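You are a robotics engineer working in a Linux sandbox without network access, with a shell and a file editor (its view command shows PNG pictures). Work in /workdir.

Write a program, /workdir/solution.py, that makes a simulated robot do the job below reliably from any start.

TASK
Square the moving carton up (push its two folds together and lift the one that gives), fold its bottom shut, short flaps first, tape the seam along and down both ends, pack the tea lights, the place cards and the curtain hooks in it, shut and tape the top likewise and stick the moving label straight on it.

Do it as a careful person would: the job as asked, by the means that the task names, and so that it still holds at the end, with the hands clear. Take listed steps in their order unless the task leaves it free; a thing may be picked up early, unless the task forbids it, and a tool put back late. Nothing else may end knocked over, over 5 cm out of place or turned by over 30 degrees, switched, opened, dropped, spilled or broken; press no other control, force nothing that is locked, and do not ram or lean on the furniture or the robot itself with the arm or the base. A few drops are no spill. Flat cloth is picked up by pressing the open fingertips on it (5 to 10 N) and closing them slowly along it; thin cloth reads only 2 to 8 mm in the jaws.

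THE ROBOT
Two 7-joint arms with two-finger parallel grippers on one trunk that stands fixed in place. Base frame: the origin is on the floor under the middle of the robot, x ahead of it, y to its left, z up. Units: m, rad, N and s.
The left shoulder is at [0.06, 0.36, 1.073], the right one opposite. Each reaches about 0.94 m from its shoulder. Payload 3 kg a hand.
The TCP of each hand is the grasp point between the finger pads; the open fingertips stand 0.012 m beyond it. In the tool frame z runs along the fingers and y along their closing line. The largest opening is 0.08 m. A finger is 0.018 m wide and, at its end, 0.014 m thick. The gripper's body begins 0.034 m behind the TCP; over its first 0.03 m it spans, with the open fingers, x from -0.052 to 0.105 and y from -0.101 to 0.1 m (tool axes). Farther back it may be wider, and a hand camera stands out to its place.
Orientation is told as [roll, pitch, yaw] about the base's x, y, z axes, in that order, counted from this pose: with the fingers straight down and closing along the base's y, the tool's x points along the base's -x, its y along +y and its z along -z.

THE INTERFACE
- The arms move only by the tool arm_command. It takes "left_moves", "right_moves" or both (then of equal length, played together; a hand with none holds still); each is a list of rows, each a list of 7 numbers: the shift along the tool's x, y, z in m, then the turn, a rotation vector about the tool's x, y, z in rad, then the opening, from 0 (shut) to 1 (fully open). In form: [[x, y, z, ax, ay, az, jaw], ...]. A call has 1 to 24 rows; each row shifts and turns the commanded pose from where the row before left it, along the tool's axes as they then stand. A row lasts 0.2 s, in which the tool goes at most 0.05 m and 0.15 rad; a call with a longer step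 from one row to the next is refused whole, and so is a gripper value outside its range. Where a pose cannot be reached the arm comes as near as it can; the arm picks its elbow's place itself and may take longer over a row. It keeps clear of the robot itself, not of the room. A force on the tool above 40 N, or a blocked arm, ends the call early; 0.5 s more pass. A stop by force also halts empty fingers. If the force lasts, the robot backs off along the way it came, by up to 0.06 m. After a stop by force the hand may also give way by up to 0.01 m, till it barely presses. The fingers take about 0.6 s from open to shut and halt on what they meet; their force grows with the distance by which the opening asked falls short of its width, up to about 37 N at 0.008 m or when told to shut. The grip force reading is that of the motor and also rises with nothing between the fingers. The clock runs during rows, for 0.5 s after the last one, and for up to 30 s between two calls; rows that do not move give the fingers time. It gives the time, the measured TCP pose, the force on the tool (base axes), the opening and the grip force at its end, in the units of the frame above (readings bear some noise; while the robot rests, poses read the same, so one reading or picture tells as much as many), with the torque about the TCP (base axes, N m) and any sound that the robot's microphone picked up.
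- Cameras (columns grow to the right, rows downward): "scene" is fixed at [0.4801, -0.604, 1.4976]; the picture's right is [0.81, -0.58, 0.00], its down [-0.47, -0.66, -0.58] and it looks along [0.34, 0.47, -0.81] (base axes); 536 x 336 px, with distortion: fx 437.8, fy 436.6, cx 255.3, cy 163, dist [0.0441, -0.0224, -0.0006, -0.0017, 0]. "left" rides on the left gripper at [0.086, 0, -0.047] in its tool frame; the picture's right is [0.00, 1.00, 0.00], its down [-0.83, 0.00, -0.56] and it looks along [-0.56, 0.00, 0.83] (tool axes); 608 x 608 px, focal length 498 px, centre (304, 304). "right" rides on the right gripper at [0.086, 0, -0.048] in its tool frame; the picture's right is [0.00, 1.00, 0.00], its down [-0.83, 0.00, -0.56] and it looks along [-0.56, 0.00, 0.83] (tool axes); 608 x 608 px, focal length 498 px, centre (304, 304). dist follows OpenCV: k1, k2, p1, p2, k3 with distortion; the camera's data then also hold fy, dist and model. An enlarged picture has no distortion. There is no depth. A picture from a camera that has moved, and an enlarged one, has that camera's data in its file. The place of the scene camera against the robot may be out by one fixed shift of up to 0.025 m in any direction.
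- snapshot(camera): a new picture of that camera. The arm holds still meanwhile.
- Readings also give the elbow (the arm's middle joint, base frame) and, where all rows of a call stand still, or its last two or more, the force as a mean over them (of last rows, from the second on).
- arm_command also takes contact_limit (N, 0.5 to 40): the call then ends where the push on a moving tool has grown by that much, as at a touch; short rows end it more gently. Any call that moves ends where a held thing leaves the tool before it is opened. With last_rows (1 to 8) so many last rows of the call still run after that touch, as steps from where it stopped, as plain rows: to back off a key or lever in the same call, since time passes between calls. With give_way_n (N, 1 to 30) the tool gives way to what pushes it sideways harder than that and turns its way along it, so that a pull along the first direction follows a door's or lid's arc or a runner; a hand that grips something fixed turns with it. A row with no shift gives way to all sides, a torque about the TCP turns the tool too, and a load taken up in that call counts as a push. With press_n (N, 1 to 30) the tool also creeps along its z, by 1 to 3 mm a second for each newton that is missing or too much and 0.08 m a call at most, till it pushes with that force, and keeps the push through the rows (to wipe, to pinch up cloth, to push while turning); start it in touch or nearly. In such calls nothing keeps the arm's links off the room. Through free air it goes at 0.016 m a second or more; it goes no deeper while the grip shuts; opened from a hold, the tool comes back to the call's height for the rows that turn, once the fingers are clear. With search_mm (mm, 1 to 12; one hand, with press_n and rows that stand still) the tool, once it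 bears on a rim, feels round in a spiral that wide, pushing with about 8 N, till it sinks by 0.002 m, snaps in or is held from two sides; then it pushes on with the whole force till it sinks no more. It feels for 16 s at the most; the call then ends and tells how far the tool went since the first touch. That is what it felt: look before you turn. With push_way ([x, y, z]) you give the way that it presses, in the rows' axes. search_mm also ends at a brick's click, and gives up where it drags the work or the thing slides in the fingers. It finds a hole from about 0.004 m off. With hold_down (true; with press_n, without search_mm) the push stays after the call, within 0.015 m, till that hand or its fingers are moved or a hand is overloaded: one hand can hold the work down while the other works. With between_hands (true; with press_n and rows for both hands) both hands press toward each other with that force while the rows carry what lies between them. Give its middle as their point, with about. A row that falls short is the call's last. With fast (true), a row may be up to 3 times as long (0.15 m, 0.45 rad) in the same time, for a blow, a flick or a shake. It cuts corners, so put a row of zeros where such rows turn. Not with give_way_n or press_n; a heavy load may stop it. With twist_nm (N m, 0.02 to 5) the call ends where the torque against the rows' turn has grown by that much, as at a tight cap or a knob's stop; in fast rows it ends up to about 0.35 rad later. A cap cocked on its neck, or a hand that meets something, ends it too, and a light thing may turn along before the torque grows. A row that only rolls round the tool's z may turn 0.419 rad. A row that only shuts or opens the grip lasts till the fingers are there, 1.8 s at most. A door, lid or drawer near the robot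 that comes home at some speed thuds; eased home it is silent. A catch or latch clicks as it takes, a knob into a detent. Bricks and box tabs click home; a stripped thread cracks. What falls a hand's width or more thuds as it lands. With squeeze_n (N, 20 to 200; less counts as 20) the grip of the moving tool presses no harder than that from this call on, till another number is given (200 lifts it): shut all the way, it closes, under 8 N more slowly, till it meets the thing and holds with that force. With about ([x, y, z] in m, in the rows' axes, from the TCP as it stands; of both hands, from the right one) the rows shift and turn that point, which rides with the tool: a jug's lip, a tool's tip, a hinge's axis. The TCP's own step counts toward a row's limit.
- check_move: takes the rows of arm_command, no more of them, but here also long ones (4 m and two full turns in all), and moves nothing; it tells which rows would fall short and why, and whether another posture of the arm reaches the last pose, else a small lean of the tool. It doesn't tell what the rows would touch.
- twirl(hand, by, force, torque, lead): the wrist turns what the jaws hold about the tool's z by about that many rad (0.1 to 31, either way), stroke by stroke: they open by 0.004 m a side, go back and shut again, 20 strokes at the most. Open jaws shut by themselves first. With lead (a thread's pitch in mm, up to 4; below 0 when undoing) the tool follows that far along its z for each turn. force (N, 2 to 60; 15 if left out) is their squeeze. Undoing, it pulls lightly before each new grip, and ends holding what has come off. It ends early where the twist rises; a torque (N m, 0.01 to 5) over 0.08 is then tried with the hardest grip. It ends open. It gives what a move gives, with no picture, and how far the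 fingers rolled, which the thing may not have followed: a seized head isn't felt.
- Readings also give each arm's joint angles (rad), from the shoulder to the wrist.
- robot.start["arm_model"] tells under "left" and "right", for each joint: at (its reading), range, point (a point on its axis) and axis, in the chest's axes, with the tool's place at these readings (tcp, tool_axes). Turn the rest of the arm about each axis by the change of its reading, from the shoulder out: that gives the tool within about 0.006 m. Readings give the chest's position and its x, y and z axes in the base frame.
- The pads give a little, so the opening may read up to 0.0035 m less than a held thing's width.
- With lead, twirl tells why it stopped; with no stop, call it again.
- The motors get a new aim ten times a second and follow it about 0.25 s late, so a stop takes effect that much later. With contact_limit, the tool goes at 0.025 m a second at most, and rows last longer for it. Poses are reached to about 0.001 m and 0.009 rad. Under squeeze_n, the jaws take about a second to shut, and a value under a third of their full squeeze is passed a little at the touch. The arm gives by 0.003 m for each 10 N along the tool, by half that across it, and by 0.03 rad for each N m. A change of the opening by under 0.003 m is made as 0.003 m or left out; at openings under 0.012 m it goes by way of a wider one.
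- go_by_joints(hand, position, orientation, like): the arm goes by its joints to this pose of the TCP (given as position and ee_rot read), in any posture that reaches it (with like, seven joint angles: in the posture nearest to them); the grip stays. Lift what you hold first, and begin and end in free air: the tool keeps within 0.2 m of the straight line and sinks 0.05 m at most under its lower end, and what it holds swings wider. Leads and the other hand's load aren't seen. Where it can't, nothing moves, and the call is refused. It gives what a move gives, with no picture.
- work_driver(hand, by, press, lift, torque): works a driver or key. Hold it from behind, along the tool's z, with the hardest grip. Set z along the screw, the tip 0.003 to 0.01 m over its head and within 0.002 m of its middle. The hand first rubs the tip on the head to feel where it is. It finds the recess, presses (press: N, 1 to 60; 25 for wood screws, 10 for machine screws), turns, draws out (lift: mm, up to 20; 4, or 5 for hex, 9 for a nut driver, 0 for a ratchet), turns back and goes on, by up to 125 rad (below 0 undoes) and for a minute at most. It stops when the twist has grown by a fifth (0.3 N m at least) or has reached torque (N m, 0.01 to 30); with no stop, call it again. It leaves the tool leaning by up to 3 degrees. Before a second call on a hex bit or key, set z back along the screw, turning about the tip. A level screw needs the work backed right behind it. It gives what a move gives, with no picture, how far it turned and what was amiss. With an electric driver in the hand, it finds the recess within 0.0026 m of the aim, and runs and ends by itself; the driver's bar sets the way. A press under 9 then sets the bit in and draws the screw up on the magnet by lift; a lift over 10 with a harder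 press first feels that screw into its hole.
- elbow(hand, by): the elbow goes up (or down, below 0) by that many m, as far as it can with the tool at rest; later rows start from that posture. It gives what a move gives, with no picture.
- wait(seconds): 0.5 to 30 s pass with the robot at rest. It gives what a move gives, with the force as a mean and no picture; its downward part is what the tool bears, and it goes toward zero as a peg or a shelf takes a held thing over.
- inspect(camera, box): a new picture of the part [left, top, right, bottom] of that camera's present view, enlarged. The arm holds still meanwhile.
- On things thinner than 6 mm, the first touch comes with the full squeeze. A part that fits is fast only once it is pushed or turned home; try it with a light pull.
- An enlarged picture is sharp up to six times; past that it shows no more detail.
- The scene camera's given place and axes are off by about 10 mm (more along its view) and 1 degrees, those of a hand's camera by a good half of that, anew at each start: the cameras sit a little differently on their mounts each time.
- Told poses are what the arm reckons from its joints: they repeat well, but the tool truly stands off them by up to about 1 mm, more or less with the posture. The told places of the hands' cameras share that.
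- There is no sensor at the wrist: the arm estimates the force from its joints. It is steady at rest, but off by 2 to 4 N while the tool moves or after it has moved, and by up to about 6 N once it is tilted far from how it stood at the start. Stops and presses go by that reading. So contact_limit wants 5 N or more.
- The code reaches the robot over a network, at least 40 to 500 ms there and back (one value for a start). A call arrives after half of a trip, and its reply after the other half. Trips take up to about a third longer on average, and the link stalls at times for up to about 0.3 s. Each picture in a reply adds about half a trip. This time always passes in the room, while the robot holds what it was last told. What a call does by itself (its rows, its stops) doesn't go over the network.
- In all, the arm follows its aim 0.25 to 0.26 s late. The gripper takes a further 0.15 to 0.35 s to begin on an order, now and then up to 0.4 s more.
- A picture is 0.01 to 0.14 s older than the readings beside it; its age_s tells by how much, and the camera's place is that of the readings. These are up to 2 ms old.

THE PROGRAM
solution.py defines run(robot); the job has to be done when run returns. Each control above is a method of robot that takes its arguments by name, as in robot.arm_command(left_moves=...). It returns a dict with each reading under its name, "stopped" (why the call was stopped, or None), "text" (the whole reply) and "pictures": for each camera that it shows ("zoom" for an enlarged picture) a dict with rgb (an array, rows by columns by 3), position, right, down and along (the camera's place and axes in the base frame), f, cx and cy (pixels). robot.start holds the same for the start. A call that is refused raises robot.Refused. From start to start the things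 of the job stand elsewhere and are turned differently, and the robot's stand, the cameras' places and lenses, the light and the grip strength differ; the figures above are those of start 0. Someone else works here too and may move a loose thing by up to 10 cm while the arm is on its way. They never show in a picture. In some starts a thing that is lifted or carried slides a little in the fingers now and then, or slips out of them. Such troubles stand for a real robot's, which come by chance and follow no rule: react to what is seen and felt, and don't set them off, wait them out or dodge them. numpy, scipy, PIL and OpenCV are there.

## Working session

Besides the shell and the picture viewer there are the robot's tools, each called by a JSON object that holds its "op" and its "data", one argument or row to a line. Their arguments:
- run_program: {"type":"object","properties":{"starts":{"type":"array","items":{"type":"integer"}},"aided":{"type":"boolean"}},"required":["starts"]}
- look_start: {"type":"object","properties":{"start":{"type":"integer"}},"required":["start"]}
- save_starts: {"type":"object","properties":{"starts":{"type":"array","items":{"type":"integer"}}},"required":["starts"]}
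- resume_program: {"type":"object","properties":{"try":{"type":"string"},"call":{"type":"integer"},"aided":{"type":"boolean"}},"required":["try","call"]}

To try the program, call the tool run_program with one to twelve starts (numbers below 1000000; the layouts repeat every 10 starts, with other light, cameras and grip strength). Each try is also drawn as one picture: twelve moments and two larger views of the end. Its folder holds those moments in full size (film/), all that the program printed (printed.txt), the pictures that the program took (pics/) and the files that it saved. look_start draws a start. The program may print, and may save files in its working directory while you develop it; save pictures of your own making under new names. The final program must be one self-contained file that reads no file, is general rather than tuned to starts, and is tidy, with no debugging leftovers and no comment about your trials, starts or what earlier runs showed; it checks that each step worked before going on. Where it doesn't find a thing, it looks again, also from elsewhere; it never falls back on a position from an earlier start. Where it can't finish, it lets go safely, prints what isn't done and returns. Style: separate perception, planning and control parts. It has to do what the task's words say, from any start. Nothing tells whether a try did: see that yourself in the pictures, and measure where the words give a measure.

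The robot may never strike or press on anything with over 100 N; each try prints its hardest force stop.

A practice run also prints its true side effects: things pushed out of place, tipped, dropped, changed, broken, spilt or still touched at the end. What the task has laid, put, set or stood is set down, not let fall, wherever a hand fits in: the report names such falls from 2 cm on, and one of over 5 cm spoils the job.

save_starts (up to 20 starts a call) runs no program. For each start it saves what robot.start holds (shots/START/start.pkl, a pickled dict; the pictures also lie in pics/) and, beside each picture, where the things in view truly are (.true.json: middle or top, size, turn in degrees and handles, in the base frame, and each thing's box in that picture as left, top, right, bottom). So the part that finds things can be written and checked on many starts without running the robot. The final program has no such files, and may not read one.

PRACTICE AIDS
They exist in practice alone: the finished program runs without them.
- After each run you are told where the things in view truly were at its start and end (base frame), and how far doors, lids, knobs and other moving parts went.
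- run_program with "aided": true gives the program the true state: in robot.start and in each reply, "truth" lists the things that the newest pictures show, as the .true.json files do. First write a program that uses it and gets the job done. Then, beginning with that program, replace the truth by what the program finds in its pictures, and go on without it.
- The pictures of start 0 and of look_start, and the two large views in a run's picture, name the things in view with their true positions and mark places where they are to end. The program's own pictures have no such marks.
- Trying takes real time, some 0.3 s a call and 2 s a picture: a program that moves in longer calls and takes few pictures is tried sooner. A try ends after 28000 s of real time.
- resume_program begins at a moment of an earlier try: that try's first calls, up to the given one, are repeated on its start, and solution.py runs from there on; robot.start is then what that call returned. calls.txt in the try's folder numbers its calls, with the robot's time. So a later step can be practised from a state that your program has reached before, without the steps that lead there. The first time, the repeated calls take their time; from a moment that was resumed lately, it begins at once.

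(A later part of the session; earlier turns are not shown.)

{"op": "run_program", "data": {
  "starts": [53,82,84,85,88,89,96,97],
  "aided": true
}}

```text
start 53: the program ran to its end; ended at 1108 s after 431 calls; force stops 0; side effects: none; picture: runs/096_start53/film.png
truly, at the start (base frame, m): moving carton middle [0.714, -0.177, 0.742], turned -83.0 degrees; tea lights middle [0.664, 0.078, 0.77], turned -12.0 degrees; moving carton inside top [0.67, -0.183, 0.823], turned -83.0 degrees; place cards middle [0.652, 0.199, 0.764], turned -98.0 degrees; curtain hooks middle [0.736, 0.189, 0.766], turned -89.0 degrees; moving label middle [0.863, 0.13, 0.824], turned -94.0 degrees; black felt board middle [0.784, 0.145, 0.744], turned -94.0 degrees; moving carton left bottom flap middle [0.624, -0.158, 0.748], turned to 0.0 degrees (shut 90.0, open 0.0); moving carton front bottom flap middle [0.624, -0.188, 0.742], turned to 0.0 degrees (shut 90.0, open 0.0); moving carton back bottom flap middle [0.642, -0.347, 0.751], turned to 0.0 degrees (shut 90.0, open 0.0); moving carton left wall middle [0.711, -0.147, 0.748], turned to 2.0 degrees (shut 90.0, open 0.0); moving carton right bottom flap middle [0.65, -0.376, 0.745], turned to -0.0 degrees (shut 90.0, open 0.0); label feeder middle [0.889, 0.128, 0.786], turned -94.0 degrees; moving carton back wall middle [0.733, -0.336, 0.751], turned to 178.0 degrees (shut 90.0, open 0.0); moving carton right wall middle [0.737, -0.366, 0.745], turned to 2.0 degrees (shut 90.0, open 0.0); moving carton left top flap middle [0.798, -0.137, 0.748], turned to 0.0 degrees (shut 90.0, open 0.0)
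truly, at the end (base frame, m): moving carton middle [0.669, -0.144, 0.792], turned -3.0 degrees; moving label middle [0.667, -0.186, 0.845], turned -93.0 degrees; moving carton back top flap middle [0.657, -0.266, 0.843], turned to 90.0 degrees (shut 90.0, open 0.0); moving carton left top flap middle [0.591, -0.223, 0.839], turned to 89.9 degrees (shut 90.0, open 0.0); moving carton front top flap middle [0.667, -0.184, 0.843], turned to 90.2 degrees (shut 90.0, open 0.0)
truly, parts that move: moving carton left bottom flap turns from 90 (shut) to 0 (open) degrees: 0 at the start, 0 to 97.4 on the way, 89.7 at the end; moving carton front bottom flap turns from 90 (shut) to 0 (open) degrees: 0 at the start, -0.2 to 90.3 on the way, 90 at the end; moving carton back bottom flap turns from 90 (shut) to 0 (open) degrees: 0 at the start, -4.5 to 90.3 on the way, 90 at the end; moving carton left wall turns from 90 (shut) to 0 (open) degrees: 2 at the start, 2 to 135 on the way, 91.9 at the end; moving carton right bottom flap turns from 90 (shut) to 0 (open) degrees: -0 at the start, -0 to 97.4 on the way, 89.7 at the end; moving carton back wall turns from 90 (shut) to 0 (open) degrees: 178 at the start, 45 to 178 on the way, 88.1 at the end; moving carton right wall turns from 90 (shut) to 0 (open) degrees: 2 at the start, 2 to 135 on the way, 91.9 at the end; moving carton left top flap turns from 90 (shut) to 0 (open) degrees: 0 at the start, 0 to 96.3 on the way, 89.9 at the end
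OK

start 82: the program ran to its end; ended at 564 s after 245 calls; force stops 1, the hardest at 40 N; side effects: none; picture: runs/096_start82/film.png
truly, at the start (base frame, m): moving carton middle [0.755, -0.23, 0.742], turned -90.0 degrees; tea lights middle [0.65, -0.03, 0.77], turned -8.0 degrees; moving carton inside top [0.71, -0.23, 0.823], turned -90.0 degrees; place cards middle [0.63, 0.09, 0.764], turned -94.0 degrees; curtain hooks middle [0.715, 0.085, 0.766], turned -85.0 degrees; moving label middle [0.845, 0.035, 0.824], turned -90.0 degrees; moving carton back bottom flap middle [0.664, -0.39, 0.751], turned to 0.0 degrees (shut 90.0, open 0.0); moving carton right bottom flap middle [0.667, -0.42, 0.745], turned to -0.0 degrees (shut 90.0, open 0.0); moving carton front bottom flap middle [0.664, -0.23, 0.742], turned to 0.0 degrees (shut 90.0, open 0.0); moving carton left bottom flap middle [0.667, -0.2, 0.748], turned to 0.0 degrees (shut 90.0, open 0.0); moving carton back wall middle [0.755, -0.39, 0.751], turned to 178.0 degrees (shut 90.0, open 0.0); moving carton right wall middle [0.755, -0.421, 0.745], turned to 2.0 degrees (shut 90.0, open 0.0); moving carton left wall middle [0.755, -0.2, 0.748], turned to 2.0 degrees (shut 90.0, open 0.0); moving carton back top flap middle [0.846, -0.39, 0.751], turned to 0.0 degrees (shut 90.0, open 0.0); black felt board middle [0.765, 0.045, 0.744], turned -90.0 degrees; moving carton right top flap middle [0.842, -0.42, 0.745], turned to -0.0 degrees (shut 90.0, open 0.0)
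truly, at the end (base frame, m): moving carton middle [0.612, -0.019, 0.849], turned 179.0 degrees; curtain hooks middle [0.715, 0.085, 0.766], turned -85.0 degrees; moving label middle [0.845, 0.035, 0.824], turned -90.0 degrees; moving carton back bottom flap middle [0.611, -0.087, 0.986], turned to 49.6 degrees (shut 90.0, open 0.0); moving carton right bottom flap middle [0.54, -0.059, 0.934], turned to 87.1 degrees (shut 90.0, open 0.0); moving carton front bottom flap middle [0.612, -0.002, 0.93], turned to 49.8 degrees (shut 90.0, open 0.0); moving carton back wall middle [0.61, -0.155, 0.939], turned to 90.1 degrees (shut 90.0, open 0.0); moving carton left bottom flap middle [0.683, -0.062, 0.934], turned to 87.1 degrees (shut 90.0, open 0.0); moving carton right wall middle [0.499, -0.085, 0.894], turned to 89.9 degrees (shut 90.0, open 0.0); moving carton left wall middle [0.723, -0.089, 0.894], turned to 89.9 degrees (shut 90.0, open 0.0); moving carton back top flap middle [0.609, -0.205, 0.862], turned to 0.6 degrees (shut 90.0, open 0.0)
truly, parts that move: moving carton back bottom flap turns from 90 (shut) to 0 (open) degrees: 0 at the start, -4.7 to 85.6 on the way, 49.6 at the end; moving carton right bottom flap turns from 90 (shut) to 0 (open) degrees: -0 at the start, -0 to 97.1 on the way, 87.1 at the end; moving carton front bottom flap turns from 90 (shut) to 0 (open) degrees: 0 at the start, -0.5 to 90 on the way, 49.8 at the end; moving carton left bottom flap turns from 90 (shut) to 0 (open) degrees: 0 at the start, 0 to 98.1 on the way, 87.1 at the end; moving carton back wall turns from 90 (shut) to 0 (open) degrees: 178 at the start, 45 to 178 on the way, 90.1 at the end; moving carton right wall turns from 90 (shut) to 0 (open) degrees: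 2 at the start, 2 to 135 on the way, 89.9 at the end; moving carton left wall turns from 90 (shut) to 0 (open) degrees: 2 at the start, 2 to 135 on the way, 89.9 at the end; moving carton back top flap turns from 90 (shut) to 0 (open) degrees: 0 at the start, -0.3 to 4.8 on the way, 0.6 at the end
FAILED | Could not tape the bottom: the tape gun cannot be seen | Could not tape the bottom: the carton cannot be seen | Could not tape the bottom: the carton cannot be seen | Could not tape the bottom: the carton cannot be seen | Could not tape the bottom: the carton cannot be seen

start 84: the program ran to its end; ended at 1271 s after 446 calls; force stops 0; side effects: none; picture: runs/096_start84/film.png
truly, at the start (base frame, m): moving carton middle [0.797, -0.275, 0.742], turned -94.0 degrees; tea lights middle [0.705, -0.086, 0.77], turned -3.0 degrees; moving carton inside top [0.752, -0.272, 0.823], turned -94.0 degrees; place cards middle [0.674, 0.031, 0.764], turned -89.0 degrees; curtain hooks middle [0.759, 0.034, 0.766], turned -80.0 degrees; moving label middle [0.893, -0.003, 0.824], turned -85.0 degrees; moving carton back bottom flap middle [0.695, -0.428, 0.751], turned to 0.0 degrees (shut 90.0, open 0.0); moving carton right bottom flap middle [0.697, -0.459, 0.745], turned to -0.0 degrees (shut 90.0, open 0.0); moving carton front bottom flap middle [0.705, -0.269, 0.742], turned to 0.0 degrees (shut 90.0, open 0.0); moving carton left bottom flap middle [0.711, -0.239, 0.748], turned to 0.0 degrees (shut 90.0, open 0.0); moving carton back wall middle [0.786, -0.435, 0.751], turned to 178.0 degrees (shut 90.0, open 0.0); moving carton left wall middle [0.799, -0.245, 0.748], turned to 2.0 degrees (shut 90.0, open 0.0)
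truly, at the end (base frame, m): moving carton middle [0.673, -0.201, 0.792], turned -1.0 degrees; moving label middle [0.675, -0.243, 0.845], turned -92.0 degrees; moving carton back top flap middle [0.665, -0.323, 0.843], turned to 90.0 degrees (shut 90.0, open 0.0); moving carton left top flap middle [0.597, -0.282, 0.839], turned to 89.9 degrees (shut 90.0, open 0.0)
truly, parts that move: moving carton back bottom flap turns from 90 (shut) to 0 (open) degrees: 0 at the start, -4.2 to 90.3 on the way, 90 at the end; moving carton right bottom flap turns from 90 (shut) to 0 (open) degrees: -0 at the start, -0 to 96.9 on the way, 89.7 at the end; moving carton front bottom flap turns from 90 (shut) to 0 (open) degrees: 0 at the start, -0.1 to 90.3 on the way, 90 at the end; moving carton left bottom flap turns from 90 (shut) to 0 (open) degrees: 0 at the start, 0 to 96.9 on the way, 89.7 at the end; moving carton back wall turns from 90 (shut) to 0 (open) degrees: 178 at the start, 45 to 178 on the way, 87.8 at the end; moving carton left wall turns from 90 (shut) to 0 (open) degrees: 2 at the start, 2 to 135 on the way, 92.2 at the end; moving carton back top flap turns from 90 (shut) to 0 (open) degrees: 0 at the start, -59.7 to 90.3 on the way, 90 at the end; moving carton front top flap turns from 90 (shut) to 0 (open) degrees: 0 at the start, -58.8 to 90.3 on the way, 90.2 at the end
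OK

start 85: the program ran to its end; ended at 1150 s after 475 calls; force stops 0; side effects: none; picture: runs/096_start85/film.png
truly, at the start (base frame, m): moving carton middle [0.721, -0.081, 0.742], turned -79.0 degrees; tea lights middle [0.681, 0.113, 0.77], turned -5.0 degrees; moving carton inside top [0.677, -0.089, 0.823], turned -79.0 degrees; place cards middle [0.655, 0.232, 0.764], turned -91.0 degrees; curtain hooks middle [0.74, 0.231, 0.766], turned -82.0 degrees; moving label middle [0.872, 0.188, 0.824], turned -87.0 degrees; moving carton back bottom flap middle [0.662, -0.255, 0.751], turned to 0.0 degrees (shut 90.0, open 0.0); moving carton back wall middle [0.752, -0.238, 0.751], turned to 178.0 degrees (shut 90.0, open 0.0); moving carton front bottom flap middle [0.632, -0.098, 0.742], turned to 0.0 degrees (shut 90.0, open 0.0); moving carton left bottom flap middle [0.63, -0.067, 0.748], turned to 0.0 degrees (shut 90.0, open 0.0); moving carton left wall middle [0.716, -0.051, 0.748], turned to 2.0 degrees (shut 90.0, open 0.0); moving carton back top flap middle [0.841, -0.22, 0.751], turned to 0.0 degrees (shut 90.0, open 0.0); red tape gun middle [0.748, -0.439, 0.769], turned -24.0 degrees; moving carton front top flap middle [0.811, -0.063, 0.742], turned to 0.0 degrees (shut 90.0, open 0.0); moving carton left top flap middle [0.801, -0.034, 0.748], turned to 0.0 degrees (shut 90.0, open 0.0); black felt board middle [0.792, 0.194, 0.744], turned -87.0 degrees
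truly, at the end (base frame, m): moving carton middle [0.665, -0.141, 0.792], turned -3.0 degrees; moving label middle [0.666, -0.185, 0.845], turned -94.0 degrees; moving carton back top flap middle [0.652, -0.263, 0.843], turned to 90.0 degrees (shut 90.0, open 0.0); moving carton front top flap middle [0.662, -0.182, 0.843], turned to 90.2 degrees (shut 90.0, open 0.0); moving carton left top flap middle [0.586, -0.22, 0.839], turned to 89.9 degrees (shut 90.0, open 0.0)
truly, parts that move: moving carton back bottom flap turns from 90 (shut) to 0 (open) degrees: 0 at the start, -5.3 to 90.3 on the way, 90 at the end; moving carton back wall turns from 90 (shut) to 0 (open) degrees: 178 at the start, 45 to 178 on the way, 88.1 at the end; moving carton front bottom flap turns from 90 (shut) to 0 (open) degrees: 0 at the start, -0.3 to 90.3 on the way, 90 at the end; moving carton left bottom flap turns from 90 (shut) to 0 (open) degrees: 0 at the start, 0 to 97.7 on the way, 89.7 at the end; moving carton left wall turns from 90 (shut) to 0 (open) degrees: 2 at the start, 2 to 135 on the way, 91.9 at the end; moving carton back top flap turns from 90 (shut) to 0 (open) degrees: 0 at the start, -59.5 to 90.3 on the way, 90 at the end; moving carton front top flap turns from 90 (shut) to 0 (open) degrees: 0 at the start, -58.8 to 90.3 on the way, 90.2 at the end; moving carton left top flap turns from 90 (shut) to 0 (open) degrees: 0 at the start, 0 to 97.3 on the way, 89.9 at the end
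OK

start 88: the program ran to its end; ended at 1247 s after 431 calls; force stops 0; side effects: none; picture: runs/096_start88/film.png
truly, at the start (base frame, m): moving carton middle [0.71, -0.219, 0.742], turned -95.0 degrees; tea lights middle [0.635, 0.021, 0.77], turned -7.0 degrees; moving carton inside top [0.666, -0.215, 0.823], turned -95.0 degrees; place cards middle [0.614, 0.14, 0.764], turned -93.0 degrees; curtain hooks middle [0.699, 0.136, 0.766], turned -84.0 degrees; moving label middle [0.83, 0.088, 0.824], turned -89.0 degrees; moving carton back bottom flap middle [0.606, -0.37, 0.751], turned to 0.0 degrees (shut 90.0, open 0.0); moving carton right bottom flap middle [0.607, -0.4, 0.745], turned to -0.0 degrees (shut 90.0, open 0.0); moving carton front bottom flap middle [0.619, -0.211, 0.742], turned to 0.0 degrees (shut 90.0, open 0.0); moving carton left bottom flap middle [0.626, -0.181, 0.748], turned to 0.0 degrees (shut 90.0, open 0.0); black felt board middle [0.749, 0.097, 0.744], turned -89.0 degrees; moving carton back wall middle [0.697, -0.378, 0.751], turned to 178.0 degrees (shut 90.0, open 0.0); label feeder middle [0.856, 0.088, 0.786], turned -89.0 degrees; moving carton right wall middle [0.694, -0.408, 0.745], turned to 2.0 degrees (shut 90.0, open 0.0); moving carton left wall middle [0.713, -0.188, 0.748], turned to 2.0 degrees (shut 90.0, open 0.0)
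truly, at the end (base frame, m): moving carton middle [0.659, -0.143, 0.792], turned -1.0 degrees; moving label middle [0.659, -0.184, 0.845], turned -91.0 degrees; moving carton back top flap middle [0.656, -0.266, 0.843], turned to 90.0 degrees (shut 90.0, open 0.0); moving carton left top flap middle [0.586, -0.223, 0.839], turned to 89.9 degrees (shut 90.0, open 0.0); moving carton front top flap middle [0.658, -0.183, 0.843], turned to 90.2 degrees (shut 90.0, open 0.0)
truly, parts that move: moving carton back bottom flap turns from 90 (shut) to 0 (open) degrees: 0 at the start, -4.2 to 90.3 on the way, 90 at the end; moving carton right bottom flap turns from 90 (shut) to 0 (open) degrees: -0 at the start, -0 to 97.4 on the way, 89.7 at the end; moving carton front bottom flap turns from 90 (shut) to 0 (open) degrees: 0 at the start, -1.4 to 90.3 on the way, 90 at the end; moving carton left bottom flap turns from 90 (shut) to 0 (open) degrees: 0 at the start, 0 to 98.3 on the way, 89.7 at the end; moving carton back wall turns from 90 (shut) to 0 (open) degrees: 178 at the start, 45 to 178 on the way, 90.1 at the end; moving carton right wall turns from 90 (shut) to 0 (open) degrees: 2 at the start, 2 to 135 on the way, 89.9 at the end; moving carton left wall turns from 90 (shut) to 0 (open) degrees: 2 at the start, 2 to 135 on the way, 89.9 at the end; moving carton back top flap turns from 90 (shut) to 0 (open) degrees: 0 at the start, -59 to 90.3 on the way, 90 at the end
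OK

start 89: the program ran to its end; ended at 1237 s after 431 calls; force stops 0; side effects: none; picture: runs/096_start89/film.png
truly, at the start (base frame, m): moving carton middle [0.725, -0.131, 0.742], turned -89.0 degrees; tea lights middle [0.657, 0.054, 0.77], turned -5.0 degrees; moving carton inside top [0.68, -0.131, 0.823], turned -89.0 degrees; place cards middle [0.631, 0.172, 0.764], turned -91.0 degrees; curtain hooks middle [0.716, 0.172, 0.766], turned -82.0 degrees; moving label middle [0.848, 0.129, 0.824], turned -87.0 degrees; moving carton back bottom flap middle [0.637, -0.292, 0.751], turned to 0.0 degrees (shut 90.0, open 0.0); moving carton right bottom flap middle [0.641, -0.322, 0.745], turned to -0.0 degrees (shut 90.0, open 0.0); moving carton front bottom flap middle [0.633, -0.132, 0.742], turned to 0.0 degrees (shut 90.0, open 0.0); moving carton left bottom flap middle [0.637, -0.102, 0.748], turned to 0.0 degrees (shut 90.0, open 0.0); moving carton back wall middle [0.728, -0.29, 0.751], turned to 178.0 degrees (shut 90.0, open 0.0); black felt board middle [0.768, 0.135, 0.744], turned -87.0 degrees; moving carton right wall middle [0.728, -0.321, 0.745], turned to 2.0 degrees (shut 90.0, open 0.0); moving carton left wall middle [0.724, -0.1, 0.748], turned to 2.0 degrees (shut 90.0, open 0.0); label feeder middle [0.874, 0.13, 0.786], turned -87.0 degrees; moving carton back top flap middle [0.819, -0.289, 0.751], turned to 0.0 degrees (shut 90.0, open 0.0)
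truly, at the end (base frame, m): moving carton middle [0.675, -0.141, 0.792], turned -5.0 degrees; moving label middle [0.673, -0.183, 0.845], turned -95.0 degrees; moving carton back top flap middle [0.665, -0.263, 0.843], turned to 90.0 degrees (shut 90.0, open 0.0); moving carton left top flap middle [0.597, -0.217, 0.839], turned to 89.9 degrees (shut 90.0, open 0.0); moving carton front top flap middle [0.671, -0.181, 0.843], turned to 90.2 degrees (shut 90.0, open 0.0)
truly, parts that move: moving carton back bottom flap turns from 90 (shut) to 0 (open) degrees: 0 at the start, -5.7 to 90.3 on the way, 90 at the end; moving carton right bottom flap turns from 90 (shut) to 0 (open) degrees: -0 at the start, -0 to 97.2 on the way, 89.7 at the end; moving carton front bottom flap turns from 90 (shut) to 0 (open) degrees: 0 at the start, 0 to 90.3 on the way, 90 at the end; moving carton left bottom flap turns from 90 (shut) to 0 (open) degrees: 0 at the start, 0 to 98.3 on the way, 89.7 at the end; moving carton back wall turns from 90 (shut) to 0 (open) degrees: 178 at the start, 45 to 178 on the way, 90.1 at the end; moving carton right wall turns from 90 (shut) to 0 (open) degrees: 2 at the start, 2 to 135 on the way, 89.9 at the end; moving carton left wall turns from 90 (shut) to 0 (open) degrees: 2 at the start, 2 to 135 on the way, 89.9 at the end; moving carton back top flap turns from 90 (shut) to 0 (open) degrees: 0 at the start, -60 to 90.3 on the way, 90 at the end
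OK

start 96: the program ran to its end; ended at 1342 s after 468 calls; force stops 0; side effects: none; picture: runs/096_start96/film.png
truly, at the start (base frame, m): moving carton middle [0.717, -0.151, 0.742], turned -67.0 degrees; tea lights middle [0.668, 0.057, 0.77], turned -5.0 degrees; moving carton inside top [0.676, -0.168, 0.823], turned -67.0 degrees; place cards middle [0.642, 0.176, 0.764], turned -91.0 degrees; curtain hooks middle [0.727, 0.175, 0.766], turned -82.0 degrees; moving label middle [0.859, 0.132, 0.824], turned -87.0 degrees; moving carton back bottom flap middle [0.694, -0.334, 0.751], turned to 0.0 degrees (shut 90.0, open 0.0); moving carton front bottom flap middle [0.633, -0.186, 0.742], turned to 0.0 degrees (shut 90.0, open 0.0); moving carton left bottom flap middle [0.625, -0.157, 0.748], turned to 0.0 degrees (shut 90.0, open 0.0); moving carton right bottom flap middle [0.71, -0.36, 0.745], turned to -0.0 degrees (shut 90.0, open 0.0); moving carton back wall middle [0.779, -0.299, 0.751], turned to 178.0 degrees (shut 90.0, open 0.0); moving carton left wall middle [0.706, -0.123, 0.748], turned to 2.0 degrees (shut 90.0, open 0.0); black felt board middle [0.779, 0.138, 0.744], turned -87.0 degrees; moving carton back top flap middle [0.863, -0.264, 0.751], turned to 0.0 degrees (shut 90.0, open 0.0); moving carton left top flap middle [0.787, -0.09, 0.748], turned to 0.0 degrees (shut 90.0, open 0.0); moving carton front top flap middle [0.802, -0.116, 0.742], turned to 0.0 degrees (shut 90.0, open 0.0)
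truly, at the end (base frame, m): moving carton middle [0.673, -0.141, 0.792], turned -4.0 degrees; moving label middle [0.672, -0.182, 0.845], turned -94.0 degrees; moving carton back top flap middle [0.664, -0.263, 0.843], turned to 90.0 degrees (shut 90.0, open 0.0); moving carton left top flap middle [0.596, -0.218, 0.839], turned to 89.9 degrees (shut 90.0, open 0.0); moving carton front top flap middle [0.67, -0.181, 0.843], turned to 90.2 degrees (shut 90.0, open 0.0)
truly, parts that move: moving carton back bottom flap turns from 90 (shut) to 0 (open) degrees: 0 at the start, -4.5 to 90.3 on the way, 90 at the end; moving carton front bottom flap turns from 90 (shut) to 0 (open) degrees: 0 at the start, -0.4 to 90.3 on the way, 90 at the end; moving carton left bottom flap turns from 90 (shut) to 0 (open) degrees: 0 at the start, 0 to 98.3 on the way, 89.7 at the end; moving carton right bottom flap turns from 90 (shut) to 0 (open) degrees: -0 at the start, -0 to 97.3 on the way, 89.7 at the end; moving carton back wall turns from 90 (shut) to 0 (open) degrees: 178 at the start, 45 to 178 on the way, 90.1 at the end; moving carton left wall turns from 90 (shut) to 0 (open) degrees: 2 at the start, 2 to 135 on the way, 89.9 at the end; moving carton back top flap turns from 90 (shut) to 0 (open) degrees: 0 at the start, -60.7 to 90.3 on the way, 90 at the end; moving carton left top flap turns from 90 (shut) to 0 (open) degrees: 0 at the start, 0 to 96.6 on the way, 89.9 at the end
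OK | Could not pack the curtain hooks: the arm stopped: stopped in row 5 (left hand): the held

start 97: the program ran to its end; ended at 1159 s after 431 calls; force stops 0; side effects: none; picture: runs/096_start97/film.png
truly, at the start (base frame, m): moving carton middle [0.733, -0.238, 0.742], turned -98.0 degrees; tea lights middle [0.66, -0.034, 0.77], turned -4.0 degrees; moving carton inside top [0.689, -0.232, 0.823], turned -98.0 degrees; place cards middle [0.632, 0.084, 0.764], turned -90.0 degrees; curtain hooks middle [0.718, 0.085, 0.766], turned -81.0 degrees; moving label middle [0.851, 0.044, 0.824], turned -86.0 degrees; moving carton back bottom flap middle [0.621, -0.383, 0.751], turned to 0.0 degrees (shut 90.0, open 0.0); moving carton right bottom flap middle [0.62, -0.414, 0.745], turned to -0.0 degrees (shut 90.0, open 0.0); moving carton front bottom flap middle [0.643, -0.225, 0.742], turned to 0.0 degrees (shut 90.0, open 0.0); moving carton left bottom flap middle [0.651, -0.196, 0.748], turned to 0.0 degrees (shut 90.0, open 0.0); moving carton back wall middle [0.711, -0.396, 0.751], turned to 178.0 degrees (shut 90.0, open 0.0); moving carton right wall middle [0.707, -0.426, 0.745], turned to 2.0 degrees (shut 90.0, open 0.0); black felt board middle [0.77, 0.049, 0.744], turned -86.0 degrees; moving carton left wall middle [0.737, -0.208, 0.748], turned to 2.0 degrees (shut 90.0, open 0.0); moving carton back top flap middle [0.802, -0.409, 0.751], turned to 0.0 degrees (shut 90.0, open 0.0); label feeder middle [0.877, 0.046, 0.786], turned -86.0 degrees
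truly, at the end (base frame, m): moving carton middle [0.644, -0.182, 0.792], turned -5.0 degrees; moving label middle [0.648, -0.226, 0.845], turned -94.0 degrees; moving carton back top flap middle [0.635, -0.305, 0.843], turned to 90.0 degrees (shut 90.0, open 0.0); moving carton left top flap middle [0.567, -0.258, 0.839], turned to 89.9 degrees (shut 90.0, open 0.0); moving carton front top flap middle [0.641, -0.223, 0.843], turned to 90.2 degrees (shut 90.0, open 0.0)
truly, parts that move: moving carton back bottom flap turns from 90 (shut) to 0 (open) degrees: 0 at the start, -6.2 to 90.3 on the way, 90 at the end; moving carton right bottom flap turns from 90 (shut) to 0 (open) degrees: -0 at the start, -0 to 98 on the way, 89.7 at the end; moving carton front bottom flap turns from 90 (shut) to 0 (open) degrees: 0 at the start, 0 to 90.3 on the way, 90 at the end; moving carton left bottom flap turns from 90 (shut) to 0 (open) degrees: 0 at the start, 0 to 96.9 on the way, 89.7 at the end; moving carton back wall turns from 90 (shut) to 0 (open) degrees: 178 at the start, 45 to 178 on the way, 90.4 at the end; moving carton right wall turns from 90 (shut) to 0 (open) degrees: 2 at the start, 2 to 135 on the way, 89.6 at the end; moving carton left wall turns from 90 (shut) to 0 (open) degrees: 2 at the start, 2 to 135 on the way, 89.6 at the end; moving carton back top flap turns from 90 (shut) to 0 (open) degrees: 0 at the start, -60.3 to 90.3 on the way, 90 at the end
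OK
```

```bash
cd /workdir; ls runs | tail -10; grep -n '!!' runs/096_start82/log.txt | head -30; wc -l runs/096_start82/log.txt; wc -l dev/src/*
```

```text
094_start85
095_start53
096_start53
096_start82
096_start84
096_start85
096_start88
096_start89
096_start96
096_start97
48:   !! #152 the right hand fell short by 0.496 m and 60 degrees ['_check_arrival:1338', 'set_down:1561', 'recover:1494'] [ 0.4 -0.1  0.3  1.9  0.   0.9 -0. ] [-0.4  0.4  0.4  2.   0.6  1.   0.3]
53:   !! #170 the arm stopped: stopped in row 14 (right hand): the force on the tool passed its limit at 40 N (the readings are from after the stop); the commanded  ['set_down:1561', 'recover:1494'] [ 0.6  0.5  0.1  0.9 -0.   1.8 -0.5] [ 0.1  1.2 -0.8  1.3  1.1  0.9 -1. ]
70 runs/096_start82/log.txt
  139 dev/src/0a_geometry.py
  129 dev/src/0b_models.py
  265 dev/src/1a_views.py
  267 dev/src/1b_finders.py
  425 dev/src/2_planning.py
  162 dev/src/3_control.py
  595 dev/src/4_job.py
 1982 total
```

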